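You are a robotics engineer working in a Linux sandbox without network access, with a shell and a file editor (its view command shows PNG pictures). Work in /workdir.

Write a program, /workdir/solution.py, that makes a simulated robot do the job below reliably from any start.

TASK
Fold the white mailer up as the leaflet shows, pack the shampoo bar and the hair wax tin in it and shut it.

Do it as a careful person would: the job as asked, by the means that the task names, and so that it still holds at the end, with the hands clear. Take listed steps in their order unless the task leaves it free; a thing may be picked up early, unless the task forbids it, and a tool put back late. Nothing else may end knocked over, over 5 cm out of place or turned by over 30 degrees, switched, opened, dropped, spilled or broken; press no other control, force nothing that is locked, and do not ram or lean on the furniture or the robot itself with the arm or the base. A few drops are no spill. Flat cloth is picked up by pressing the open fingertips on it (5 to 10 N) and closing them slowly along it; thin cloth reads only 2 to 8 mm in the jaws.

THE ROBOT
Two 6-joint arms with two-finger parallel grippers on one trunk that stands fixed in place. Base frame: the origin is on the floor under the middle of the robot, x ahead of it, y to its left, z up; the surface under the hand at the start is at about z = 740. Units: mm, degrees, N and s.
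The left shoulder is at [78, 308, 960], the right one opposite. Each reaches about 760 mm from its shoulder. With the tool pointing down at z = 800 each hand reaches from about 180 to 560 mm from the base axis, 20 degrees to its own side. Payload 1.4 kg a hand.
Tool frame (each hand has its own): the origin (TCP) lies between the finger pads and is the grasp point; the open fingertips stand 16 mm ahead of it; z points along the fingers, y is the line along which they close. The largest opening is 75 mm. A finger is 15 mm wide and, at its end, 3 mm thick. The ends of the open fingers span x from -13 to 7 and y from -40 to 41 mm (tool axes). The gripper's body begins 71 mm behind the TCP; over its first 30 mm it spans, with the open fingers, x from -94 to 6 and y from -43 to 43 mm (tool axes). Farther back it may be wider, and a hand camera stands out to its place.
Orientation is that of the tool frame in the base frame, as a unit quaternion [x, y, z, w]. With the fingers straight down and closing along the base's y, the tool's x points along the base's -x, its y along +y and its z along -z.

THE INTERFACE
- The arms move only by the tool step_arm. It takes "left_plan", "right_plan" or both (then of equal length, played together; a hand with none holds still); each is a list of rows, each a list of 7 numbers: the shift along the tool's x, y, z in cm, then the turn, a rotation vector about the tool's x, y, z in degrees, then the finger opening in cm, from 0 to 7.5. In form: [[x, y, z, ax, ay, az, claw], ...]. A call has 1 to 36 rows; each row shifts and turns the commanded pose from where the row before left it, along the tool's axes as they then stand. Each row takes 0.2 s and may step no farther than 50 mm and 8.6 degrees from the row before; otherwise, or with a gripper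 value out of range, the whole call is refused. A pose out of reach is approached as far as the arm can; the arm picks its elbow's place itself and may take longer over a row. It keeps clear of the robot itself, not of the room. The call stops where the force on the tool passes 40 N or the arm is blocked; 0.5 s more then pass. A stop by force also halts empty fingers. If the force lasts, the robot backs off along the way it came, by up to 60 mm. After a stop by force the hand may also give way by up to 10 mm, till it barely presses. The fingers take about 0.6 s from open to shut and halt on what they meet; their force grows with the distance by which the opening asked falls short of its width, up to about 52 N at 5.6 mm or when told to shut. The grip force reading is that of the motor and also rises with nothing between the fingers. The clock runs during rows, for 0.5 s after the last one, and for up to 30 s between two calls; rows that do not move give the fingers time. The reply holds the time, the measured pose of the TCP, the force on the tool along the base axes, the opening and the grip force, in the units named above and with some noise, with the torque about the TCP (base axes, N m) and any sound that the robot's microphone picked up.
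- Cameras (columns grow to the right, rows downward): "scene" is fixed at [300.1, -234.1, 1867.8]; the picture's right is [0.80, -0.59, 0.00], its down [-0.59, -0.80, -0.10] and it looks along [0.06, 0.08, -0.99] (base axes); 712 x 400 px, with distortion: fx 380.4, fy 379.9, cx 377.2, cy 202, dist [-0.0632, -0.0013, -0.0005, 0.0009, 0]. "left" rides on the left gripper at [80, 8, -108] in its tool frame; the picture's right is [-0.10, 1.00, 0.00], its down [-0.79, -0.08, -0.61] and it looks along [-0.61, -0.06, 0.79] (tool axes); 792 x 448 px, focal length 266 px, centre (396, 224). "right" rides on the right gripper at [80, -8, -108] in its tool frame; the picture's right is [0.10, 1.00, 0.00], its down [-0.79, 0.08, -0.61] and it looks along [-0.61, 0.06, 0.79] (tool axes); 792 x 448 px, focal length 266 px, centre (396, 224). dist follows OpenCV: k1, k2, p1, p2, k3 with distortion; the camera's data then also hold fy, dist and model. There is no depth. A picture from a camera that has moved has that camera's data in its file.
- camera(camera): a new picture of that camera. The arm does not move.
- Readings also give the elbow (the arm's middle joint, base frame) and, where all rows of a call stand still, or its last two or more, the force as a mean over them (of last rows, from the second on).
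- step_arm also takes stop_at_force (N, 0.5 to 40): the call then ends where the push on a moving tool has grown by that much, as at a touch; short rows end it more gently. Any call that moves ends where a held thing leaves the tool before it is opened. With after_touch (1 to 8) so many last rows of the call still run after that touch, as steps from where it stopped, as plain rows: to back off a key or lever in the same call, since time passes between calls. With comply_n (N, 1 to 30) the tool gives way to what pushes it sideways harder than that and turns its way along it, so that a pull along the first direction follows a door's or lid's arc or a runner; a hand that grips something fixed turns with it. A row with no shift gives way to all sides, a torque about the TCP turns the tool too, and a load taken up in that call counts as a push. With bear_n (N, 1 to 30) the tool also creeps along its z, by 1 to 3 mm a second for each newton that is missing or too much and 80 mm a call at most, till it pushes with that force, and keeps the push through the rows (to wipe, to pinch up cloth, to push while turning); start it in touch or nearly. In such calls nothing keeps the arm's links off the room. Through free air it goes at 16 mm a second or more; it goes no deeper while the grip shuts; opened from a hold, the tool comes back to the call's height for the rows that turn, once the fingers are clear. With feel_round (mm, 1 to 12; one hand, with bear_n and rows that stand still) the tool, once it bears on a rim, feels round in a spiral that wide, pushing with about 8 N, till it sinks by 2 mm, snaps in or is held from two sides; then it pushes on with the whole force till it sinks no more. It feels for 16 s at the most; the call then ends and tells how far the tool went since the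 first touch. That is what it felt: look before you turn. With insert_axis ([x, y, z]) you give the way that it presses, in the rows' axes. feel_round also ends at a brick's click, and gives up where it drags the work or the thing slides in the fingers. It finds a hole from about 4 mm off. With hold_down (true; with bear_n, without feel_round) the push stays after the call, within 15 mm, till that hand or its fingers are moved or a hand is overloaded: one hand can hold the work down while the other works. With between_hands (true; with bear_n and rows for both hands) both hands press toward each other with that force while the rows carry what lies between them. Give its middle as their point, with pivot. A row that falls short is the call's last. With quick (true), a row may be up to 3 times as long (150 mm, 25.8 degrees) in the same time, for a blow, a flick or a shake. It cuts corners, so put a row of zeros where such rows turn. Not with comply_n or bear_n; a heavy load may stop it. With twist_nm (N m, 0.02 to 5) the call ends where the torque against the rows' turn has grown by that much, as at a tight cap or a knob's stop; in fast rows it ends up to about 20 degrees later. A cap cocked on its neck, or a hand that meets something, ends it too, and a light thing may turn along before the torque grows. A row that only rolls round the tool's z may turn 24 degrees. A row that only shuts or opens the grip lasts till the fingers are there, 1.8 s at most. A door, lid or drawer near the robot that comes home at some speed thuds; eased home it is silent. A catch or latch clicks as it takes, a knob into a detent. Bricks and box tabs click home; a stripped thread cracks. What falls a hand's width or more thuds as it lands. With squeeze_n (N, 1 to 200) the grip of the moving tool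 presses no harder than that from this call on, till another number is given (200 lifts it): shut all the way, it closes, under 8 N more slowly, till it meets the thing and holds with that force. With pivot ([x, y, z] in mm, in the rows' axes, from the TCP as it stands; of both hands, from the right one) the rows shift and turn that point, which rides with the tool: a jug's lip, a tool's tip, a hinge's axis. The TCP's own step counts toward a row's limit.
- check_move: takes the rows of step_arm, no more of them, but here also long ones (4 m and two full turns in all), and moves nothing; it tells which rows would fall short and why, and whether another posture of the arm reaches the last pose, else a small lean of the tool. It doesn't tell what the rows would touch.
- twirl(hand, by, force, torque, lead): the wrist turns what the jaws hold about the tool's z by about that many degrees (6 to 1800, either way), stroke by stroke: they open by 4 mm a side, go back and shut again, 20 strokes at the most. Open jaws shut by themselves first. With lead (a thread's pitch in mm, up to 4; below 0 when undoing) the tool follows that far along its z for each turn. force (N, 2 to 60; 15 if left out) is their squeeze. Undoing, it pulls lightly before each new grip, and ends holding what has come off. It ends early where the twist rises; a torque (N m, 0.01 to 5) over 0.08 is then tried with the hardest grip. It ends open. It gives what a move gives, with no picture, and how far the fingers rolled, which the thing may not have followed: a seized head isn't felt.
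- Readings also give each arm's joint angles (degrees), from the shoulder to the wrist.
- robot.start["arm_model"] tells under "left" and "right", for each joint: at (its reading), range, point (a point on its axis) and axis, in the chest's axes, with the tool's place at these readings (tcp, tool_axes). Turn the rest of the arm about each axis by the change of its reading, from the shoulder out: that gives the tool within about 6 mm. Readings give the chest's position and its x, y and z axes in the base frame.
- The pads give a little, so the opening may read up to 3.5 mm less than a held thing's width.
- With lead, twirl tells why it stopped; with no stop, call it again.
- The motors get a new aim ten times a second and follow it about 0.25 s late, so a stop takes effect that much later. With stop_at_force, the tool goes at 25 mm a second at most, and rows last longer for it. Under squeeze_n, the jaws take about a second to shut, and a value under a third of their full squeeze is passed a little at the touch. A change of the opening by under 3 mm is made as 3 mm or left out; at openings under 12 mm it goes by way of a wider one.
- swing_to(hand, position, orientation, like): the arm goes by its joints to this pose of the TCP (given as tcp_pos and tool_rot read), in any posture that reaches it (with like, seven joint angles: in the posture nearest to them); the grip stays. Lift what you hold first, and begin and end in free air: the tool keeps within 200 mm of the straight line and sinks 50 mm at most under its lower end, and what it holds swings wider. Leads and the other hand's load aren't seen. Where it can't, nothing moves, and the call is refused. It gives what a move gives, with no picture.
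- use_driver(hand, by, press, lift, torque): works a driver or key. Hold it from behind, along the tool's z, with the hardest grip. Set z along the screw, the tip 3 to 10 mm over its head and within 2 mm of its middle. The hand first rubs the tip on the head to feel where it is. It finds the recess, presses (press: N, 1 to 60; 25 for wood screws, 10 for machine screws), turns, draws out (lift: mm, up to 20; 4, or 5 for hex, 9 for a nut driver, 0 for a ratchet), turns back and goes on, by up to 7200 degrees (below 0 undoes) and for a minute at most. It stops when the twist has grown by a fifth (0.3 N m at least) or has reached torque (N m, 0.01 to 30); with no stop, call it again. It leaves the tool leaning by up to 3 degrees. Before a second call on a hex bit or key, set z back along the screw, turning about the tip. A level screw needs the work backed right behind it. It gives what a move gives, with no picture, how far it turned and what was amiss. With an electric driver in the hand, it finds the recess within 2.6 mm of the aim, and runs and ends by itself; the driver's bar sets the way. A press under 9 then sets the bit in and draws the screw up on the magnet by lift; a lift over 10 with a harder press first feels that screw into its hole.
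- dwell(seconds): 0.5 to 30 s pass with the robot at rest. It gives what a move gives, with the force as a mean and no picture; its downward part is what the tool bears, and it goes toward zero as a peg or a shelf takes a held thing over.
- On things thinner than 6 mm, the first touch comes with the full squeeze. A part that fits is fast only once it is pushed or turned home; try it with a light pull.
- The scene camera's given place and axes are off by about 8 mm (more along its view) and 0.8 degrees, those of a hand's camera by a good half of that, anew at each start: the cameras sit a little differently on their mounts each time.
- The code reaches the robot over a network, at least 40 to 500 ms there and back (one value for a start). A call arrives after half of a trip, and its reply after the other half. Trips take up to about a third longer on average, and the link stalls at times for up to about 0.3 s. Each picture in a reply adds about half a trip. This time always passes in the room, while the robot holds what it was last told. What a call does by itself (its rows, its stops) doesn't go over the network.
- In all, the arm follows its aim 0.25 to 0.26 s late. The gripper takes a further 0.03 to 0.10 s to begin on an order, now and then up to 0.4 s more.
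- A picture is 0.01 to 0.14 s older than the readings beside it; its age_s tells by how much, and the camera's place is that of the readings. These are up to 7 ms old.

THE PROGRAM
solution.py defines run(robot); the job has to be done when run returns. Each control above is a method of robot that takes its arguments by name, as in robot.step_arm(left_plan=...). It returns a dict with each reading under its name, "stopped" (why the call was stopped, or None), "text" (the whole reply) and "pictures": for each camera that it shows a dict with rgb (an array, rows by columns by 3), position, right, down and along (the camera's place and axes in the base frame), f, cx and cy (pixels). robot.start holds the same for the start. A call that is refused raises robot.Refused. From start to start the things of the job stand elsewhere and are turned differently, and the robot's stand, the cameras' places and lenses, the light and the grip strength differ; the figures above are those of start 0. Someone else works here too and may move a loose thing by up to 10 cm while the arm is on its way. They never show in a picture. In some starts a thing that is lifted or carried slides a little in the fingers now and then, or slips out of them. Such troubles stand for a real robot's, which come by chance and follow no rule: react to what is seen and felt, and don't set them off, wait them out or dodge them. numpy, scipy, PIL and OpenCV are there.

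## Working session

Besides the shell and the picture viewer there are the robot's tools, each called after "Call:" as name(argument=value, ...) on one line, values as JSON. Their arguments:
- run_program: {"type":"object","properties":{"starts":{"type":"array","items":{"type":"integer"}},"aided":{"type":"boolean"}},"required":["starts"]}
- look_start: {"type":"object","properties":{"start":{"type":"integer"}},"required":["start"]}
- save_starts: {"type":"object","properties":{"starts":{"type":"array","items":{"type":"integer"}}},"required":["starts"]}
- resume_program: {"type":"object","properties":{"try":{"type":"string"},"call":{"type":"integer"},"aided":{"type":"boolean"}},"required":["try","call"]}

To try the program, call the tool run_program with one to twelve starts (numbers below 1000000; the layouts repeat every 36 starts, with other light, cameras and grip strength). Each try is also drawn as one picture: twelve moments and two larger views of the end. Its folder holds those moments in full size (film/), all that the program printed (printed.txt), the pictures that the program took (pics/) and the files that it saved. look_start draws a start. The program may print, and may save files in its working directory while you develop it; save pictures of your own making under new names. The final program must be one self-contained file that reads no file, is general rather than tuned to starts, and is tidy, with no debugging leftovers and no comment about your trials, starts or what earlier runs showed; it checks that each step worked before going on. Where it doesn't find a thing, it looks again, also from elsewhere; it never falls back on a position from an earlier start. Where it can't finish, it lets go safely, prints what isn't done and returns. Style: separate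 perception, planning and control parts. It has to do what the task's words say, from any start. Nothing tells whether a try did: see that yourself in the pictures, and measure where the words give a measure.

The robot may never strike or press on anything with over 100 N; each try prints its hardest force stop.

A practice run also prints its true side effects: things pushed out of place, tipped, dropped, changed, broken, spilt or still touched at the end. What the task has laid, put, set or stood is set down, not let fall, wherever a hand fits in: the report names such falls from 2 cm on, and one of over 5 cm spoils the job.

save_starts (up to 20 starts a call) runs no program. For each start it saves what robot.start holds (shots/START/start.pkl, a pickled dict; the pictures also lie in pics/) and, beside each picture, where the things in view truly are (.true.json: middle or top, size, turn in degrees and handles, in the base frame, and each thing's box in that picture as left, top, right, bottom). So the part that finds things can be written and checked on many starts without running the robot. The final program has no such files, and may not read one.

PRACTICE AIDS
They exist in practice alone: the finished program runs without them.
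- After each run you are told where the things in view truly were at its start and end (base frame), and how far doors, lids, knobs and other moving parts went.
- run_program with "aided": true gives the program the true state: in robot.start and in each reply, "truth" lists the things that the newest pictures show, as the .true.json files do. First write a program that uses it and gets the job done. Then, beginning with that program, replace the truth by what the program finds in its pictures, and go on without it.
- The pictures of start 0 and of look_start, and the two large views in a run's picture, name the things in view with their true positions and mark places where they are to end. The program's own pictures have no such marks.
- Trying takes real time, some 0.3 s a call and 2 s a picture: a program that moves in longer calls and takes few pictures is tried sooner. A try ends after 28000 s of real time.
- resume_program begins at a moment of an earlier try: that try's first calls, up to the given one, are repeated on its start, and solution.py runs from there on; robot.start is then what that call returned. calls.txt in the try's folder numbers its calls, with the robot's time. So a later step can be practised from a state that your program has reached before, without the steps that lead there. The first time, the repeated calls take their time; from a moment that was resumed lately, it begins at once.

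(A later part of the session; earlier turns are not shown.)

```bash
cd /workdir && cat dev/d_control.py
```

```text
# ---------------------------------------------------------------- control

class Arm:
    """One arm's command, and what has been learnt about how its soft, sticky joints follow it."""
    STIFFNESS = 1000 * np.array([80, 80, 80, 11, 11.5, 10])
    CENTRE = np.array([350.0, 0.0, 800.0])
    FRICTION, SAG = slice(6, 12), slice(12, 18)
    SAG_SIGMA = np.radians(0.15)

    def __init__(self, chain):
        self.chain = chain
        self.x = np.r_[np.zeros(6), np.radians([0.25] * 6), np.zeros(6)]
        self.P = np.diag(np.r_[np.zeros(6), np.radians([0.07] * 6), [self.SAG_SIGMA] * 6] ** 2)
        self.command = self.q = self.way = self.aim = None

    def start_over(self, reading, aim):
        """Takes the place where the hand stands as its command, which is then known only roughly."""
        self.command, self.q, self.way, self.aim = reading.pose, reading.q, np.zeros(6), aim
        self.doubt(reading)

    def doubt(self, reading):
        spread = np.linalg.inv(self.lever(reading.pose)) @ self.chain.jacobian(reading.q) * np.radians(0.45)
        self.P[:6] = self.P[:, :6] = 0
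        self.P[:6, :6] = spread @ spread.T

    def lever(self, pose):
        """How a small shift and turn about CENTRE moves a pose."""
        A = np.eye(6)
        A[:3, 3:] = np.cross(np.eye(3), pose[:3, 3] - self.CENTRE).T
        return A

    def command_for(self, pose, q, way, load):
        """What to ask of the joints so that they come to a pose, moving the given way and under a load."""
        lead = way * self.x[self.FRICTION] - self.x[self.SAG] + self.chain.jacobian(q).T @ load / self.STIFFNESS
        return self.chain.forward(q + lead) @ inv(self.chain.forward(q)) @ pose

    def advance(self, aim, command, q, way):
        keep = np.exp(-np.degrees(np.abs(q - self.q).max()) / 40)
        self.x[self.SAG] *= keep
        self.P[self.SAG] *= keep
        self.P[:, self.SAG] *= keep
        self.P[self.SAG, self.SAG] += (1 - keep ** 2) * self.SAG_SIGMA ** 2 * np.eye(6)
        self.aim, self.command, self.q, self.way = aim, command, q, way

    def learn(self, reading):
        """Learns from where the free hand has come to rest."""
        J = self.chain.jacobian(reading.q)
        H = np.hstack([self.lever(reading.pose), -J * self.way, J])
        off = np.r_[reading.pose[:3, 3] - self.command[:3, 3], logr(reading.pose[:3, :3] @ self.command[:3, :3].T)]
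        residual = off - H @ self.x
        noise = np.radians(0.08 + 0.15 * (1 - np.abs(self.way)))
        S = H @ self.P @ H.T + (J * noise ** 2) @ J.T + np.diag([0.02] * 3 + [1e-6] * 3)
        if residual @ np.linalg.solve(S, residual) > 60:
            return
        gain = self.P @ H.T @ np.linalg.inv(S)
        self.x += gain @ residual
        self.P -= gain @ H @ self.P
        R = rotv(self.x[3:6])
        self.command = hom(R, self.x[:3] + self.CENTRE - R @ self.CENTRE) @ self.command
        self.x[:6] = 0


class Rig:
    """The arms and cameras, moved and read in true poses."""

    def __init__(self, robot):
        self.robot = robot
        self.chains = {h: Chain(robot.start, h) for h in HANDS}
        self.belief = Belief(self.chains)
        self.arms = {h: Arm(self.chains[h]) for h in HANDS}
        self.clicked, self.tints = False, {}
        self.take(robot.start)
        for hand in HANDS:
            self.arms[hand].start_over(self.readings[hand], Aim(self.tool(hand), self.readings[hand].opening))

    def take(self, reply):
        self.readings = {h: Reading(reply, h) for h in HANDS}
        self.clicked |= 'heard: click' in reply.get('text', '')

    def tool(self, hand):
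        """Where the hand is."""
        return self.belief.tool(hand, self.readings[hand].pose, self.readings[hand].q)

    def aim(self, hand):
        return self.arms[hand].aim

    def look(self, camera):
        view = View(camera, self.robot.camera(camera=camera)['pictures'][camera], self.readings)
        if camera not in self.tints:
            self.tints[camera] = view.wood_tint()
        view.balance(self.tints[camera])
        if camera in HANDS:
            self.belief.wander(camera)
        return view

    def wait(self, seconds):
        self.take(self.robot.dwell(seconds=seconds))

    def next_row(self, hand, last, aim):
        """The row that leads on to an aim, and the state after it: aim, command, joint angles, their way."""
        _, command, q, way = last
        pose, q_new, _ = self.belief.reading_for(hand, aim.pose, q)
        way = np.clip(way + np.degrees(q_new - q) / 0.1, -1, 1)
        D = inv(command) @ self.arms[hand].command_for(pose, q_new, way, aim.load)
        spin = logr(D[:3, :3])
        spin *= min(1, np.radians(8.5) / (np.linalg.norm(spin) + 1e-12))
        shift = D[:3, 3] * min(1, 49 / (np.linalg.norm(D[:3, 3]) + 1e-12))
        row = [float(v) for v in (*shift / 10, *np.degrees(spin), np.clip(aim.opening, 0, 75) / 10)]
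        return row, (aim, command @ hom(rotv(spin), shift), q_new, way)

    def rows(self, paths, step, swing):
        """Cuts paths of equal length into short steps: for each hand a list of rows with the states after them."""
        rows = {h: [(None, (a.aim, a.command, a.q, a.way))] for h, a in self.arms.items() if h in paths}
        for goals in zip(*paths.values()):
            legs = {h: (rows[h][-1][1][0], goal) for h, goal in zip(paths, goals)}
            n = 1
            for begin, goal in legs.values():
                far, turned = apart(begin.pose, goal.pose)
                n = max(n, far / step, turned / swing, np.abs(goal.load - begin.load)[:3].max() / 1.5)
            n = int(np.ceil(n))
            for h, (begin, goal) in legs.items():
                for i in range(n):
                    rows[h].append(self.next_row(h, rows[h][-1][1], begin.toward(goal, (i + 1) / n)))
        return {h: r[1:] for h, r in rows.items()}

    def send(self, rows, options):
        """One call to the arms; returns why it stopped early, if it did."""
        try:
            reply = self.robot.step_arm(**{h + '_plan': [row for row, _ in r] for h, r in rows.items()}, **options)
        except self.robot.Refused as refusal:
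            raise Trouble(f'a move was refused: {refusal}') from refusal
        self.take(reply)
        short = max(map(float, re.findall(r'short by ([\d.]+) mm', reply['text'])), default=0)
        for hand, r in rows.items():
            arm = self.arms[hand]
            arm.advance(*r[-1][1])
            if reply['stopped'] or short > 12:
                arm.start_over(self.readings[hand], Aim(self.tool(hand), arm.aim.opening))
            elif short:
                arm.doubt(self.readings[hand])
        return reply['stopped'] or ('a pose was out of reach' if short > 12 else None)

    def play(self, paths, step=20.0, swing=6.0, rest=0, free=False, carrying=False, **options):
        """Takes the hands through lists of aims of equal length. Free hands learn from where they come to rest."""
        rows = self.rows(paths, step, swing)
        for r in rows.values():
            r += [([0.0] * 6 + r[-1][0][6:], r[-1][1])] * (rest + free)
        for i in range(0, len(next(iter(rows.values()))), 36):
            stopped = self.send({h: r[i:i + 36] for h, r in rows.items()}, options)
            if stopped:
                slipped = re.search(r'row (\d+).*held thing left', stopped)
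                if carrying or not slipped:
                    raise Trouble(stopped)
                left = {h: [state[0] for _, state in r[i + int(slipped[1]) - 1:]] for h, r in rows.items()}
                return self.play(left, step, swing, 0, free, **options)
        if free:
            for h in rows:
                self.arms[h].learn(self.readings[h])

    def move(self, hand, *aims, **options):
        self.play({hand: aims}, **options)

    def travel(self, **paths):
        """Moves free hands at a good pace."""
        self.play(paths, step=40, swing=8, free=True)

    def place(self, hand, *aims, within=1.0, **options):
        """Moves a free hand, and corrects it till its fingertips are that near (mm) to the last aim."""
        self.move(hand, *aims, free=True, **options)
        for _ in range(3):
            if np.linalg.norm(apply(self.tool(hand), TIP) - apply(aims[-1].pose, TIP)) < within:
                break
            self.arms[hand].q = self.readings[hand].q
            self.move(hand, aims[-1], free=True)

    def compliance(self, hand):
        """How far (mm) the fingertips give for each newton, as a matrix."""
        J = self.chains[hand].jacobian(self.arms[hand].q)
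        J = J[:3] + np.cross(J[3:].T, self.aim(hand).pose[:3, :3] @ TIP).T
        return (J / Arm.STIFFNESS) @ J.T


class Bench:
    """Handling of the mailer, in its own frame."""

    def __init__(self, rig):
        self.rig, self.belief = rig, rig.belief

    def frame(self):
        return self.belief.frame()

    def angle(self, panel):
        return self.belief.angles()[panel]

    def axis(self, direction):
        """The level axis of the mailer that is nearest to a direction of the base frame."""
        local = self.frame()[:3, :3].T @ direction
        return max((X, -X, Y, -Y), key=lambda a: a @ local)

    def aim(self, hand):
        return self.rig.aim(hand).within(inv(self.frame()))

    def tip(self, hand, tip=TIP):
        return apply(inv(self.frame()) @ self.rig.tool(hand), tip)

    def move(self, hand, *aims, **options):
        self.rig.move(hand, *[a.within(self.frame()) for a in aims], **options)

    def place(self, hand, *aims, **options):
        self.rig.place(hand, *[a.within(self.frame()) for a in aims], **options)

    def park(self, *hands, height=180):
        self.rig.travel(**{h: [Aim(hom(frame(-UP, -X), [330, SIDE[h] * 340, TABLE + height]), 75)] for h in hands})

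    def withdraw(self):
        """Takes the load off both hands, opens them a little and brings them away from the work."""
        for hand in HANDS:
            here = Aim(self.rig.tool(hand), self.rig.readings[hand].opening)
            opened = here.opened(min(here.opening + 16, 75))
            away = opened.backed(60)
            high = from_above(self.rig.chains[hand], [*away.pose[:2, 3], TABLE + 250], opened.opening)
            for aim in (here, opened, away, away.toward(high, 0.3).shifted(40 * UP), high):
                with contextlib.suppress(Trouble):
                    self.rig.move(hand, aim, rest=1)
            for height in (270, 180):
                with contextlib.suppress(Trouble):
                    self.park(hand, height=height)

    def glance(self, *cameras, slid=1.5, fingertips=False, **bent):
        """Updates the mailer's pose and creases from new pictures; 'bent' gives the likely angles of fresh folds."""
        views = [self.rig.look(camera) for camera in cameras]
        if fingertips:
            self.belief.see_fingertips(views[0])
        prior = self.belief.loosen(slid, slid / 2, slid / 1.5).expect(6, **bent).copy()
        fit = self.belief.see(views)
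        for panel in bent:
            if fit.of(panel).denies(0.55):
                fit = self.belief.take_best(views, prior.otherwise_bent(panel))
                prior.expect(4, **{panel: self.angle(panel)})
        if fit.denies(0.55):
            views = views if 'scene' in cameras else [self.rig.look('scene'), *views]
            fit = self.belief.take_best(views, prior.elsewhere(), 0.8)
            if not fit.confirms(0.65):
                self.belief.x, self.belief.P = prior.x, prior.P
                raise Trouble('the mailer does not look as it should')
        return fit

    def approach(self, hand, *aims, within=1.0, **options):
        """Brings a hand to where it is to begin, looks from there and sets it right."""
        self.move(hand, *aims, step=30, free=True, **options)
        for _ in range(3):
            before = self.frame() @ aims[-1].pose
            self.glance(hand)
            if apart(before, self.frame() @ aims[-1].pose)[0] < 12:
                return self.place(hand, aims[-1], within=within)
            self.move(hand, self.aim(hand).backed(40), aims[-1].backed(40), aims[-1], free=True)
        raise Trouble('the mailer keeps moving')

    def hold(self, hand, R, point, *via, force=20.0):
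        """Presses the shut fingers on the floor panel."""
        touch = tip_at(R, [*point, CARD])
        self.approach(hand, *via, touch.shifted(12 * UP), within=1.5)
        self.move(hand, touch.pushing(-3 * UP), touch.pushing(-force * UP), step=4)

    def let_go(self, hand, *via):
        eased = self.aim(hand).backed(0)
        self.move(hand, eased, eased.shifted(12 * UP), step=6)
        self.move(hand, *via, free=True)

    def release(self, hand, back=45, up=40):
        """Lets go of a panel that is between the fingers."""
        eased = self.aim(hand).backed(0)
        self.move(hand, eased, eased.opened(30), rest=2)
        self.move(hand, eased.opened(30).backed(back), eased.opened(30).backed(back).shifted(up * UP), free=True)

    def bend(self, hand, stroke, first, peak, moment, first_moment=0.0):
        """Pushes a panel round till the fingertip tells that it is at the peak; returns that angle and the moment."""
        self.move(hand, *stroke.aims(first, peak, first_moment, moment), step=8)
        for _ in range(6):
            angle = stroke.angle_at(self.tip(hand), peak)
            if angle > peak - 1.5 or moment > 15 * stroke.radius:
                break
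            push = self.frame()[:3, :3] @ panel_axes(stroke.panel, stroke.state(peak))[1]
            force = 0.8 * np.radians(peak - angle) * stroke.radius / (push @ self.rig.compliance(hand) @ push)
            moment += np.clip(force, 0.5, 2.5) * stroke.radius
            self.move(hand, stroke.aim(peak, moment))
        return stroke.angle_at(self.tip(hand), peak), moment

    def follow(self, hand, *aims, most=4.0):
        """Goes from aim to aim against something that yields, adding the force that it takes to keep up."""
        R, extra = self.frame()[:3, :3], np.zeros(3)
        for aim in aims:
            for _ in range(3):
                self.move(hand, Aim(aim.pose, aim.opening, aim.load + aim.pushing(extra).load), step=6, rest=1)
                behind = apply(aim.pose, TIP) - self.tip(hand)
                extra = extra + 0.7 * R.T @ np.linalg.solve(self.rig.compliance(hand) + 0.5 * np.eye(3), R @ behind)
                extra *= min(1, most / (np.linalg.norm(extra) + 1e-9))
                if np.linalg.norm(behind[1:]) < 3.5:
                    break

    def drag(self, goal, near_edge, force=6.0):
        """Slides the flat blank some way toward a goal under one fingertip of each hand."""
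        rig = self.rig
        frames, tracks = plan_drag(rig.chains, self.frame(), goal, near_edge)
        aims = {h: [from_above(rig.chains[h], point) for point in tracks[h]] for h in HANDS}
        rig.travel(**{h: [aims[h][0].shifted(70 * UP)] for h in HANDS})
        self.glance(*HANDS, slid=0.3)
        if apart(frames[0], self.frame())[0] > 10:
            return
        rig.play({h: [aims[h][0].shifted(10 * UP)] for h in HANDS}, free=True)
        rig.play({h: [aims[h][0].pushing(-2 * UP), aims[h][0].pushing(-force * UP)] for h in HANDS}, step=4)
        held = [apply(inv(self.frame()) @ rig.tool(h), TIP) for h in HANDS]
        ways = {h: [unit(way) for way in np.gradient(tracks[h], axis=0)] for h in HANDS}
        rig.play({h: [aim.pushing(force * (0.6 * way - UP)) for aim, way in zip(aims[h], ways[h])] for h in HANDS},
                 step=10, swing=4, rest=1)
        tips = [apply(rig.tool(h), TIP) for h in HANDS]
        pose, local = (hom(frame(UP, a - b), (a + b) / 2) for a, b in (tips, held))
        self.belief.move_box(pose @ inv(local), 8, 4)
        here = {h: Aim(rig.tool(h), 0) for h in HANDS}
        rig.play({h: [here[h].shifted(3 * UP), here[h].shifted(20 * UP), here[h].shifted(80 * UP)] for h in HANDS}, free=True)
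        self.glance(*CAMERAS)
```

```bash
cd /workdir && sed -n 1,300p dev/e_job.py
```

```text
# ---------------------------------------------------------------- the job

class Job(Bench):
    """The steps of the job. Each goes by what is seen of the mailer, so it can be begun again."""
    LOOKOUTS = [(330, 340, 180), (380, 200, 260), (400, 470, 240)]

    def __init__(self, rig):
        super().__init__(rig)
        self.near_edge = self.leaflet = None
        self.things = {}

    # ---- getting to know the table

    def look_out(self):
        """Takes both hands to one lookout after another."""
        for x, y, height in self.LOOKOUTS:
            self.rig.travel(**{h: [Aim(hom(frame(-UP, -X), [x, SIDE[h] * y, TABLE + height]), 75)] for h in HANDS})
            yield

    def find_blank(self):
        for _ in self.look_out():
            views = [self.rig.look(camera) for camera in CAMERAS]
            for view in views[1:]:
                self.belief.see_fingertips(view)
            found = {view: TableMap(Sight(view, self.belief)).find_blank() for view in views}
            views.sort(key=found.get, reverse=True)
            guess = self.belief.copy().move_box(level_pose(*found[views[0]][1:]), 30, 5)
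            if guess.see(views, 3).confirms(0.75):
                self.belief.x, self.belief.P = guess.x, guess.P
                return
        raise Trouble('the mailer was not found')

    def calibrate(self, *outlooks):
        """Learns the errors of each arm from pictures of the flat blank."""
        for hand in HANDS:
            for outlook in outlooks:
                middle = apply(self.frame(), BLANK_MIDDLE / 2)
                self.rig.travel(**{hand: [overlook(self.rig.chains[hand], hand, middle, *outlook)]})
                self.glance(hand, slid=0, fingertips=True)
            self.park(hand)

    def survey(self):
        self.find_blank()
        self.calibrate((60, 150, 0, 0, -35), (30, 100, 15, 0, 35))
        self.near_edge, self.leaflet = free_table(TableMap(Sight(self.rig.look('scene'), self.belief)), self.frame())
        self.things = dict(zip(HANDS, sorted((BAR, TIN), key=lambda thing: -self.locate(thing)[1])))

    # ---- handling the things

    def sight(self, thing, *cameras, ground=TABLE):
        """x, y and yaw of a thing, or None."""
        score, place = max(thing.find(Sight(self.rig.look(camera), self.belief), ground) for camera in cameras)
        return np.array(place) if score > 0.33 else None

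    def locate(self, thing):
        for _ in self.look_out():
            if (place := self.sight(thing, *CAMERAS)) is not None:
                return place
        raise Trouble(f'the {thing.name} was not found')

    def carry(self, hand, *aims, **options):
        self.rig.move(hand, *[aim.opened(0) for aim in aims], carrying=True, **options)
        if abs(self.rig.readings[hand].opening - Thing.WIDTH + 1.5) > 4.5:
            raise Trouble('the thing is not between the fingers')

    def pick(self, hand, place, leans, spot=None):
        """Takes up the hand's thing; returns the grip's lean and tilt, or None where the arm can't do it so."""
        rig, thing = self.rig, self.things[hand]
        aim, plan = overlook(rig.chains[hand], hand, place, 50, 120), None
        for _ in range(5):
            rig.travel(**{hand: [aim]})
            before, place = place, self.sight(thing, hand)
            if place is None:
                raise Trouble(f'the {thing.name} is no longer where it was')
            turned = (place[2] - before[2] + 90) % 180 - 90
            if plan and np.linalg.norm((place - before)[:2]) < 15 and abs(turned) < 12:
                break
            if not (plan := plan_grip(rig.chains[hand], hand, thing, place, leans, spot)):
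                return None
            aim = grip_at(place, *plan).backed(55)
        grip = grip_at(place, plan[0] + turned, *plan[1:])
        rig.place(hand, grip.backed(30), within=2)
        rig.move(hand, grip, step=10, free=True)
        self.carry(hand, grip, squeeze_n=12, rest=5)
        self.carry(hand, grip.shifted(18 * UP).pushing(UP), step=8)
        return plan[1:]

    def shift(self, hand, place):
        """Sets the hand's thing down out of the way, where it is easy to take up again."""
        spot = (480, SIDE[hand] * 460)
        held = self.pick(hand, place, (-25, -12, 0, 12, 24, 35, 42), spot)
        if not held:
            raise Trouble(f'the {self.things[hand].name} is out of reach')
        down = grip_at(spot, 0, *held)
        self.carry(hand, down.shifted(18 * UP).pushing(UP), step=15)
        self.carry(hand, down, step=5)
        self.rig.move(hand, down, rest=3)
        self.rig.move(hand, down.backed(60), free=True)
        self.park(hand)

    def make_room(self):
        for hand, thing in self.things.items():
            place = self.locate(thing)
            if SIDE[hand] * place[1] < 420:
                self.shift(hand, place)

    def holds(self, place):
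        return (np.abs(apply(inv(self.frame()), [*place[:2], TABLE])[:2]) < [65, 35]).all()

    def pack(self, hand):
        thing, s = self.things[hand], SIDE[hand]
        place = self.locate(thing)
        if self.holds(place):
            return
        if not self.pick(hand, place, [35]):
            self.shift(hand, self.locate(thing))
            if not self.pick(hand, self.locate(thing), [35]):
                raise Trouble(f'the {thing.name} is out of reach')
        level = grip_at((s * 33, 1), 90, 35, ground=CARD).pushing(UP)
        down = level.within(about(Y, -s * 14, np.array([s * 7, 0, CARD])))
        beside = level.shifted([-s * 215, -15, 18])
        over = down.shifted([s * 2, -6, 72])
        self.carry(hand, beside.within(self.frame()), step=15)
        self.glance('scene', OTHER[hand], slid=0.5)
        self.sight(thing, hand, ground=TABLE + 21)
        path = [beside.shifted(35 * UP), over.shifted([-s * 130, -12, 0]), over.shifted(-12 * Y), over]
        self.carry(hand, *[aim.within(self.frame()) for aim in path], step=15)
        self.carry(hand, down.shifted([s * 2, -4, 40]).within(self.frame()), down.backed(0).within(self.frame()), step=6)
        opened = down.backed(0).opened(61)
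        self.move(hand, opened, rest=3)
        self.move(hand, opened.shifted([s * 2, -15, 30]), opened.shifted([0, -45, 80]), step=10, free=True)
        self.move(hand, opened.shifted([-s * 90, -80, 130]), free=True)
        place = self.sight(thing, hand, 'scene', ground=TABLE + CARD)
        self.park(hand)
        self.glance(*CAMERAS)
        if place is not None and not self.holds(place):
            raise Trouble(f'the {thing.name} did not stay in the mailer')

    # ---- front and back walls, with the lid to one side of the robot

    def centre_blank(self):
        x = min(max(405, self.near_edge + 95), self.leaflet - 225)
        goal = level_pose(x, 0, 179 if abs(yaw_of(self.frame())) > 90 else 1)
        for _ in range(7):
            far, turned = apart(self.frame(), goal)
            if far < 15 and turned < 4.5:
                self.park(*HANDS)
                return self.calibrate((90, 55, 25, 20, 45), (70, 55, 25, -20, -45), (50, 60, 0, 0, 0))
            self.drag(goal, self.near_edge)
        raise Trouble('the blank would not slide into place')

    def prise(self, hand, R, push):
        """Lifts the tuck's edge by friction against one finger, so far that the lid keeps a little of the bend."""
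        edge = np.array([0, 265.7, -CARD / 2])
        tip = finger_tip(R, 70, Y)
        at = tip_at(R, on_panel('tuck', edge, {}), 70, tip)
        self.approach(hand, at.shifted(14 * Y + 50 * UP), at.shifted(8 * Y + 12 * UP))
        self.move(hand, at.shifted(6 * Y + UP), at.shifted(6 * Y).pushing(-3 * UP, tip),
                  at.pushing(-2 * Y - 3 * UP, tip), at.pushing(-push * Y - 2 * UP, tip), step=3)
        path = []
        for angle in np.linspace(0, 30, 9)[1:]:
            strain = min(angle / 18, 1)
            state = {'back': angle, 'lid': 12 * strain, 'tuck': 4 * strain}
            place = on_panel('tuck', edge, state)
            chord = unit(place - 51.5 * Y)
            aim = tip_at(rotv(0.7 * logr(panel_poses(state)['tuck'][:3, :3])) @ R, place, 70, tip)
            path.append(aim.pushing(-push * chord + 2.0 * strain * unit(UP - chord * chord[2]), tip))
        self.move(hand, *path, step=6)
        self.move(hand, *path[-2::-1], at.shifted(4 * UP), at.shifted(20 * Y + 20 * UP), step=10)
        self.glance(hand, lid=5)

    def get_under(self, hand, stroke, edge, look=True):
        """Slides the shut fingers under a raised edge."""
        out = np.array([*PANELS[stroke.panel][2], 0.0])
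        under = tip_at(stroke.axes(0), [*stroke.point[:2], 1.5])
        before = under.shifted((edge - stroke.point @ out) * out)
        (self.approach if look else self.place)(hand, before.shifted(30 * out + 30 * UP), before.shifted(14 * out + 6 * UP))
        self.move(hand, before.shifted(8 * out), under, step=4)

    def set_upright(self, hand, stroke, angle, moment):
        """Holds a wall far past upright till it only springs back to upright."""
        for seconds in (7, 12, 20):
            _, moment = self.bend(hand, stroke, angle, 151, moment)
            self.rig.wait(seconds)
            self.move(hand, *stroke.aims(151, 62, moment, 0), step=10)
            self.glance(hand, 'scene', **{stroke.panel: 84})
            angle, moment = 62, min(moment, 300)
            if not 55 < self.angle(stroke.panel) < 81:
                break
        if self.angle(stroke.panel) < 76:
            raise Trouble(f'the {stroke.panel} wall does not stand')

    def sides(self):
        """The hand on the lid's side, the other hand, and the mailer's axis that points to the robot."""
        hand = 'right' if self.axis(-Y) @ Y > 0 else 'left'
        return hand, OTHER[hand], self.axis(-X)

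    def raise_back(self):
        pusher, holder, near = self.sides()
        R = hand_axes(Y, 52, near)
        self.hold(holder, R, (0, -25), tip_at(R, [0, -70, 70]), force=22)

        def axes(angle):
            return hand_axes(-Y, np.interp(angle, [30, 75, 110], [46, 55, 48]), near)

        stroke = Stroke('back', 50, 0, axes, {})
        if self.angle('back') < 40:
            for push in (4.5, 5.5, 6.5):
                if on_panel('tuck', 265 * Y, self.belief.angles())[2] < 9:
                    self.prise(pusher, hand_axes(-Y, 7, near), push)
            far = Stroke('back', 206, 0, axes, {})
            self.get_under(pusher, far, 265.7)
            self.move(pusher, *far.aims(2, 20, 0, 300), *far.aims(20, 108, 300, 300), step=12)
            self.move(pusher, *far.aims(108, 74, 300, 0), step=15)
            self.move(pusher, stroke.aim(74), step=12)
            self.belief.expect(6, lid=8).expect(5, backearL=-5, backearR=-5)
            self.set_upright(pusher, stroke, 74, 130)
        else:
            first = self.angle('back') - 20
            self.approach(pusher, stroke.aim(first).shifted(120 * Y), stroke.aim(first))
            self.set_upright(pusher, stroke, first, 130)
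        self.move(pusher, self.aim(pusher).shifted(60 * Y), free=True)
        self.let_go(holder, tip_at(R, [0, -70, 70]))
        self.glance(*CAMERAS)

    def raise_front(self):
        holder, pusher, near = self.sides()
        x = 20 * near[0]
        stroke = Stroke('front', 44, x, lambda angle: hand_axes(Y, np.interp(angle, [90, 130], [48, 57]), near), {})
        over = [tip_at(hand_axes(-near, 40, near), [x, y, 238]) for y in (70, 0)]
        way, first = [over[0].shifted(70 * Y), *over], self.angle('front') - 15
        if first < 15:
            angles = self.belief.angles()
            R = frame(-panel_axes('tuck', angles)[0] * np.cos(0.4) - near * np.sin(0.4), near)
            grip = tip_at(R, on_panel('tuck', [0, 243, 0], angles), 30)
            self.place(holder, grip.backed(60).shifted(60 * Y), grip.backed(45), grip, within=2)
            self.move(holder, grip.opened(0), squeeze_n=15, rest=4)
            self.approach(pusher, tip_at(stroke.axes(0), [x, -140, 25]), within=3)
            tipped = [grip.opened(0).within(about(-X, a, np.array([0, 53, 0]))) for a in (10, 20, 30)]
            self.move(holder, *tipped, step=10)
            self.belief.move_box(self.frame() @ hom(t=5 * Y), 0, 0)
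            self.get_under(pusher, stroke, 112, look=False)
            self.move(holder, *tipped[1::-1], grip.opened(0), step=10)
            self.move(holder, grip, rest=2)
            self.belief.expect(3, back=angles['back'] - 2)
            way[0], first = grip.backed(35), 20
        else:
            self.approach(pusher, stroke.aim(first).shifted(-50 * Y + 30 * UP), stroke.aim(first))
        self.glance(pusher, 'scene', slid=5, front=max(first - 14, self.angle('front')))
        R = turn(X, 8) @ hand_axes(-near, 25, near)
        self.hold(holder, R, (x, 22), *way, tip_at(R, [x, 8, 70]), force=24)
        self.glance(pusher)
        self.move(pusher, *stroke.aims(min(first, 60), 70, 280, 250), step=8)
        self.belief.expect(5, frontearL=-5, frontearR=-5)
        self.set_upright(pusher, stroke, 70, 150)
        self.move(pusher, self.aim(pusher).shifted(-50 * Y + 30 * UP), free=True)
        self.let_go(holder, tip_at(R, [x, 8, 70]), over[1], over[0].shifted(60 * Y))
        self.park(*HANDS)
        self.glance(*CAMERAS)

    def face_front(self):
        """Takes the front wall between the fingers and slides the mailer round till its front faces the robot."""
        goal = level_pose(min(max(415, self.near_edge + 80), self.leaflet - 185), 0, -90)
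        for _ in range(4):
            far, turned = apart(self.frame(), goal)
            if far < 12 and turned < 4:
                return
            hand, angles = self.sides()[1], self.belief.angles()
            s = -SIDE[hand]
            R = turn(X, 90 - angles['front']) @ hand_axes(-s * X, 25, s * X)
            grip = tip_at(R, on_panel('front', [s * 20, -90, 0], angles), 30)
            self.approach(hand, grip.backed(45).shifted(40 * UP), grip.backed(45), within=3)
            self.place(hand, grip, within=2)
            self.move(hand, grip.opened(0), squeeze_n=25, rest=4)
            now = self.frame()
            held = inv(self.rig.tool(hand)) @ now
            self.rig.move(hand, *[grip.opened(0).within(blend(now, goal, u)) for u in np.linspace(0, 1, 9)[1:]],
                          step=12, swing=5)
            self.belief.move_box(self.rig.tool(hand) @ held, 4, 3)
            self.release(hand, 60, 10)
            self.park(hand)
            self.glance(*CAMERAS, front=angles['front'])
        raise Trouble('the mailer would not turn')

    # ---- side walls, with the front to the robot

    def take_front(self, hand, lean=28):
        """Takes the front wall between the fingers, near the hand's own end of it, and presses it down upright."""
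        s = -SIDE[hand]
        upright = tip_at(hand_axes(-s * X, lean, s * X), [s * (65 - 0.75 * lean), -51.5, 33], 30)
        grip = upright.within(about(X, 90 - self.angle('front'), np.array([0, -51.5, CARD / 2])))
        self.approach(hand, grip.backed(40).shifted(30 * UP), grip.backed(40), within=3)
        self.place(hand, grip, within=2)
        self.move(hand, grip.opened(0), squeeze_n=30, rest=4)
        self.move(hand, upright.opened(0), upright.opened(0).pushing(-22 * UP))
        self.belief.loosen(2.5, 1.2).expect(1.5, front=90)

    def fold_ear(self, hand, ear, out, peak):
```

```bash
cd /workdir && sed -n 301,570p dev/e_job.py
```

```text
        angles = self.belief.angles()
        end = np.sign(PANELS[ear][3][0][1])
        first, last = np.array([(53, -8, 90), (58, -45, 82)] if end > 0 else [(45, -5, 20), (45, 20, 20)])
        stroke = Stroke(ear, 28, end * (51.5 + (9 if end > 0 else 16)),
                        lambda angle: from_side(out, *(first + (last - first) * ramp(angle, 20, 140))), angles)
        begin = min(angles[ear], 50)
        ready = stroke.aim(begin).shifted(-12 * panel_axes(ear, {**angles, ear: begin})[1])
        self.approach(hand, ready.shifted(40 * out + 75 * UP), ready.shifted(20 * out + 5 * UP), within=4)
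        self.place(hand, ready, within=2)
        self.move(hand, *stroke.aims(begin, max(begin, 20), 0, 35), *stroke.aims(max(begin, 20), 70, 35, 45), step=8)
        _, moment = self.bend(hand, stroke, 70, peak, 45, 45)
        self.rig.wait(7)
        self.move(hand, *stroke.aims(peak, 100, moment, 0), step=10)
        away = self.aim(hand).backed(0)
        self.move(hand, away.shifted(25 * out), away.shifted(60 * out + 10 * UP), free=True)
        self.glance(hand, 'scene', **({'back': angles['back'] - 5} if end > 0 else {}), **{ear: 92})

    def nudge_back(self, hand, tag, out):
        """Pushes the back wall upright by the lid's wing."""
        angles = self.belief.angles()

        def at(back):
            point = on_panel('wing' + tag, 100 * out + 148 * Y - 5 * UP, {**angles, 'back': back})
            return tip_at(from_side(out, 53, 0, 90), point)

        first = at(angles['back'] - 8)
        self.move(hand, first.shifted(45 * out), first, at(94), at(80), step=10)
        self.move(hand, at(76), at(76).shifted(60 * out), at(95).shifted(70 * out), free=True)
        self.glance(hand, 'scene', back=84)

    def line_up_ears(self, hand, tag, out):
        """Nearly closes the fingers on both ears of a side, which sets them in line."""
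        grip = tip_at(hand_axes(Y, 38, -Y), 80 * out + 12 * Y + 13 * UP)
        wide = grip.shifted(-8 * out).opened(50)
        self.place(hand, wide.backed(45).shifted(60 * UP), wide.backed(45).shifted(15 * UP), wide, step=30, within=2)
        self.move(hand, grip.opened(20), grip.opened(4), rest=2)
        self.release(hand)
        self.belief.expect(3, **{'backear' + tag: 91, 'frontear' + tag: 91})
        self.glance(hand, 'scene')

    def raise_side(self, hand, tag, out):
        def axes(angle):
            u = ramp(angle, 20, 90)
            return turn(Y, out[0] * (55 - 15 * u)) @ hand_axes(Y, 34 * u, -Y)

        holder, far = OTHER[hand], Stroke('outer' + tag, 110, -15, axes, {})
        pressed = self.aim(holder)
        eased = pressed.backed(0).pushing(-2 * UP)
        self.approach(hand, tip_at(axes(0), 238 * out - 15 * Y + 28 * UP), within=3)
        self.move(holder, eased, eased.within(about(-out[0] * Y, 8, -83 * out)), step=8)
        self.get_under(hand, far, 209.8, look=False)
        self.move(holder, eased, pressed, step=8)
        self.belief.expect(2, **{'outer' + tag: 5, 'inner' + tag: 3})
        self.glance(hand, slid=2.5)
        self.move(hand, *far.aims(5, 20, 0, 150), *far.aims(20, 93, 150, 130), step=12)

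    def roll_over(self, hand, tag, out):
        """One finger bears the outer wall while the other rolls the inner wall over; tells whether it clicked."""
        outer, top, inner = (name + tag for name in ('outer', 'top', 'inner'))

        def axes(lean):
            return turn(Y, out[0] * lean) @ hand_axes(Y, 34, -Y)

        def rolled(angle, anchored=1.0, radius=32, moment=130):
            bent = min(angle - 8, 92)
            state = {outer: 90, top: bent, inner: angle - bent}
            point = on_panel(inner, out * (151.1 + radius) - CARD / 2 * UP, state)
            lean = min(0.47 * (180 - angle), 57)
            opening = (84.7 - point @ out) / np.cos(np.radians(lean)) if angle > 60 else 62
            aim = tip_at(axes(lean), point, opening, finger_tip(axes(lean), opening, -out))
            force = panel_axes(inner, state)[1] * moment / np.interp(angle, [90, 100], [radius + 7, radius])
            lacking = 190 - np.cross(point - 83.2 * out, force) @ np.cross(out, UP)
            return aim.pushing(force - anchored * out * max(lacking / 30, 4))

        def pinching(lean):
            tip = finger_tip(axes(lean), min(self.rig.readings[hand].opening, 22), out)
            return tip_at(axes(lean), 84.7 * out + 32 * UP, 0, tip).pushing(-3 * out)

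        self.move(hand, rolled(16, 0, 36, 60), rolled(30, 0), rolled(45, 0), rolled(60, 0), rolled(60), step=8)
        self.move(hand, *[rolled(angle) for angle in range(65, 161, 5)], step=6)
        self.rig.clicked = False
        for _ in range(6):
            self.move(hand, pinching(-3), pinching(7), squeeze_n=18, swing=2, rest=1)
            if self.rig.readings[hand].opening < 11.5:
                break
        shut = tip_at(axes(0), 80 * out + 32 * UP)
        for squeeze, push in ((7, 13), (13, 24)):
            self.move(hand, shut, squeeze_n=squeeze, rest=2)
            self.move(hand, shut.pushing(-push * UP), rest=1)
            if self.rig.clicked:
                break
        self.release(hand, 65)
        self.belief.expect(1.5, back=90, **{outer: 90, top: 81, inner: 98, 'backear' + tag: 90, 'frontear' + tag: 90})
        return self.rig.clicked

    def press_wall(self, hand, out, force):
        """Presses a fingertip on top of a finished side wall."""
        touch = tip_at(turn(Y, out[0] * 30) @ hand_axes(Y, 30, -Y), 79.5 * out + 8 * Y + 64 * UP)
        self.approach(hand, touch.backed(30), touch.shifted(8 * UP), within=1.5)
        self.move(hand, touch.pushing(-3 * UP), touch.pushing(-force * UP), step=4)
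        return touch

    def fold_side(self, hand):
        tag, out = hand[0].upper(), -SIDE[hand] * X
        self.take_front(OTHER[hand])
        self.glance(hand, 'scene')
        for ear in ('backear' + tag, 'frontear' + tag):
            for peak in (156, 163):
                if self.angle(ear) < 76:
                    self.fold_ear(hand, ear, out, peak)
            if self.angle(ear) < 70:
                raise Trouble('an ear is not folded in')
        self.line_up_ears(hand, tag, out)
        for _ in range(2):
            if self.angle('back') < 82:
                self.nudge_back(hand, tag, out)
        self.raise_side(hand, tag, out)
        clicked = self.roll_over(hand, tag, out)
        if not clicked:
            self.let_go(hand, self.press_wall(hand, out, 14).backed(70))
        self.release(OTHER[hand])
        self.park(*HANDS)
        self.glance(*CAMERAS, **{'outer' + tag: 90})
        if self.angle('outer' + tag) < 84:
            raise Trouble(f'the {hand} wall is not locked')

    # ---- the lid

    def crease(self, hand, out, panel, point, lid, peak, seconds):
        """Takes a flap of the lid between the fingers and turns it to a peak, and the lid to an angle."""
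        angles = self.belief.angles()

        def state(u):
            return {'lid': angles['lid'] + (lid - angles['lid']) * u ** 1.5, panel: angles[panel] + u * (peak - angles[panel])}

        def pinch(u):
            bent = {**angles, **state(u)}
            R = panel_poses(bent)[panel][:3, :3] @ frame(-0.84 * out - 0.54 * Y, out)
            return tip_at(R, on_panel(panel, point, bent))

        self.approach(hand, pinch(0).opened(30).backed(60), within=4)
        angles = self.belief.angles()
        self.place(hand, pinch(0).opened(30), within=2)
        self.move(hand, pinch(0), squeeze_n=30, rest=4)
        self.move(hand, *[pinch(u) for u in np.linspace(0, 1, 10)[1:]])
        self.rig.wait(seconds)
        self.move(hand, pinch(0.78), pinch(0.55))
        self.release(hand, 50, 0)
        self.glance(hand, 'scene', **state(0.55))

    def fold_wing(self, hand, wing, out, peak):
        if self.angle(wing) < 20:
            self.crease(hand, out, wing, 94 * out + 165 * Y, self.angle('lid'), 55, 0.5)
        angles = self.belief.angles()

        def axes(angle):
            return from_side(out, *[np.interp(angle, [20, 90, 160], v) for v in ([62, 68, 75], [-5, -20, -36], [90, 85, 85])])

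        def yielding(angle):
            return {'lid': angles['lid'] + np.interp(angle, [25, 55, 90, 160], [0, 6, 2, -5])}

        stroke, begin = Stroke(wing, 40, 158, axes, angles, yielding), max(angles[wing], 55)
        ready = stroke.aim(angles[wing] - 16)
        self.place(hand, ready.shifted(50 * out + 10 * UP), ready, step=30, within=2)
        self.move(hand, *stroke.aims(angles[wing], begin, 0, 100), step=8)
        _, moment = self.bend(hand, stroke, begin, peak, 100, 100)
        self.rig.wait(7)
        self.move(hand, *stroke.aims(peak, 92, moment, 0), step=10)
        away = self.aim(hand).backed(0)
        self.move(hand, away.shifted(25 * out), away.shifted(70 * out + 10 * UP), free=True)
        self.glance(hand, 'scene', lid=angles['lid'], **{wing: 90})

    def fold_flaps(self, hand):
        """Folds in the wing on the hand's side, and before it the tuck if that is still to do."""
        wing, out = 'wing' + hand[0].upper(), -SIDE[hand] * X
        self.take_front(OTHER[hand], 38)
        self.glance(hand, 'scene')
        if self.angle('tuck') < 45:
            self.crease(hand, out, 'tuck', 36 * out + 226 * Y, -32, 108, 7)
        for peak in (149, 158, 165):
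            if self.angle(wing) < 84:
                self.fold_wing(hand, wing, out, peak)
        self.release(OTHER[hand])
        self.park(*HANDS)
        self.glance(*CAMERAS)
        if self.angle('tuck') < 45 or self.angle(wing) < 80:
            raise Trouble('a flap of the lid is not folded in')

    def shut_lid(self, hand):
        """The rear fingertip drives the lid; as it slides toward the hinge, the front one wedges the tuck in."""
        out = -SIDE[hand] * X
        touch = self.press_wall(OTHER[hand], -out, 22)
        self.glance(hand, 'scene')
        angles = self.belief.angles()

        def fork(lid, lean, radius, moment=200, opening=50):
            R = turn(X, lean) @ hand_axes(-out, 52, out)
            state = {**angles, 'back': 91, 'lid': lid}
            along, normal = panel_axes('lid', state)
            hinge = on_panel('lid', -28 * out + 112.5 * Y - CARD / 2 * UP, state)
            tip = finger_tip(R, opening, Y) + 3 * X
            aim = tip_at(R, hinge + radius * along, opening, tip)
            front = apply(aim.pose, tip * [1, -1, 1]) - hinge
            if opening < 70 and lid < 66:
                wedged = np.degrees(np.arctan2(front @ normal - CARD / 2, front @ along - 99.5)) - 2
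                state['tuck'] = max(wedged, angles['tuck'])
            push = panel_axes('tuck', state)[1] * min(3 * (state['tuck'] - angles['tuck']), 130) / 38
            return aim.pushing(push + normal * (moment - np.cross(front, push)[0]) / radius)

        first, over = fork(angles['lid'] - 7, -8, 89, 0, 75), fork(30, -31, 88)
        self.place(hand, first.shifted(5 * UP + 140 * out), first, step=30, within=2)
        self.follow(hand, fork(5, -13, 89, 90, 75), over.opened(75), over, fork(32, -11, 86), fork(36, -6, 75),
                    fork(41, -1, 65), fork(46, 4, 55), fork(50, 8, 47), fork(57, 15, 47), fork(64, 22, 47))
        self.follow(hand, fork(67, 22, 64), fork(73, 22, 77), fork(82, 22, 79))
        self.move(hand, fork(90, 22, 79, 250), step=6)
        self.move(hand, fork(90, 22, 79, 650), step=6)
        self.rig.wait(8)
        self.let_go(hand, self.aim(hand).backed(70))
        self.let_go(OTHER[hand], touch.backed(70))
        self.park(*HANDS)
        self.belief.expect(2, tuck=88, wingL=90, wingR=90)
        self.glance(*CAMERAS, lid=90)
        if self.angle('lid') < 84:
            raise Trouble('the lid is not shut')

    # ---- the whole

    def steps(self):
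        """What each step does, the step, and the creases to look at again if it goes wrong."""
        side = {hand: [name + hand[0].upper() for name in ('outer', 'top', 'inner', 'backear', 'frontear')] for hand in HANDS}
        return [
            ('survey the table', self.survey, []),
            ('make room', self.make_room, []),
            ('slide the blank into place', self.centre_blank, []),
            ('raise the back wall', self.raise_back, ['back', 'lid']),
            ('raise the front wall', self.raise_front, ['back', 'front']),
            ('turn the mailer', self.face_front, []),
            *[(f'fold the {hand} wall', partial(self.fold_side, hand), ['back', *side[hand]]) for hand in HANDS],
            *[(f'pack the thing on the {hand}', partial(self.pack, hand), []) for hand in HANDS],
            ('fold the tuck and the right wing', partial(self.fold_flaps, 'right'), ['lid', 'tuck', 'wingR']),
            ('fold the left wing', partial(self.fold_flaps, 'left'), ['lid', 'wingL']),
            ('shut the lid', partial(self.shut_lid, 'left'), ['lid', 'tuck', 'wingL', 'wingR']),
        ]

    def attempt(self, what, step, creases):
        """Tries a step up to four times; tells whether it is done."""
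        for tries in range(4):
            try:
                if tries and self.things:
                    self.glance(*CAMERAS, slid=4, **{name: self.angle(name) for name in creases})
                step()
                return True
            except Trouble as trouble:
                print(f'Trouble when trying to {what}: {trouble}.')
                self.withdraw()
        return False


def run(robot):
    job = Job(Rig(robot))
    steps = job.steps()
    for i, step in enumerate(steps):
        if not job.attempt(*step):
            print('Not done: ' + '; '.join(what for what, *_ in steps[i:]) + '.')
            return
    print('The mailer is folded, packed and shut.')
```

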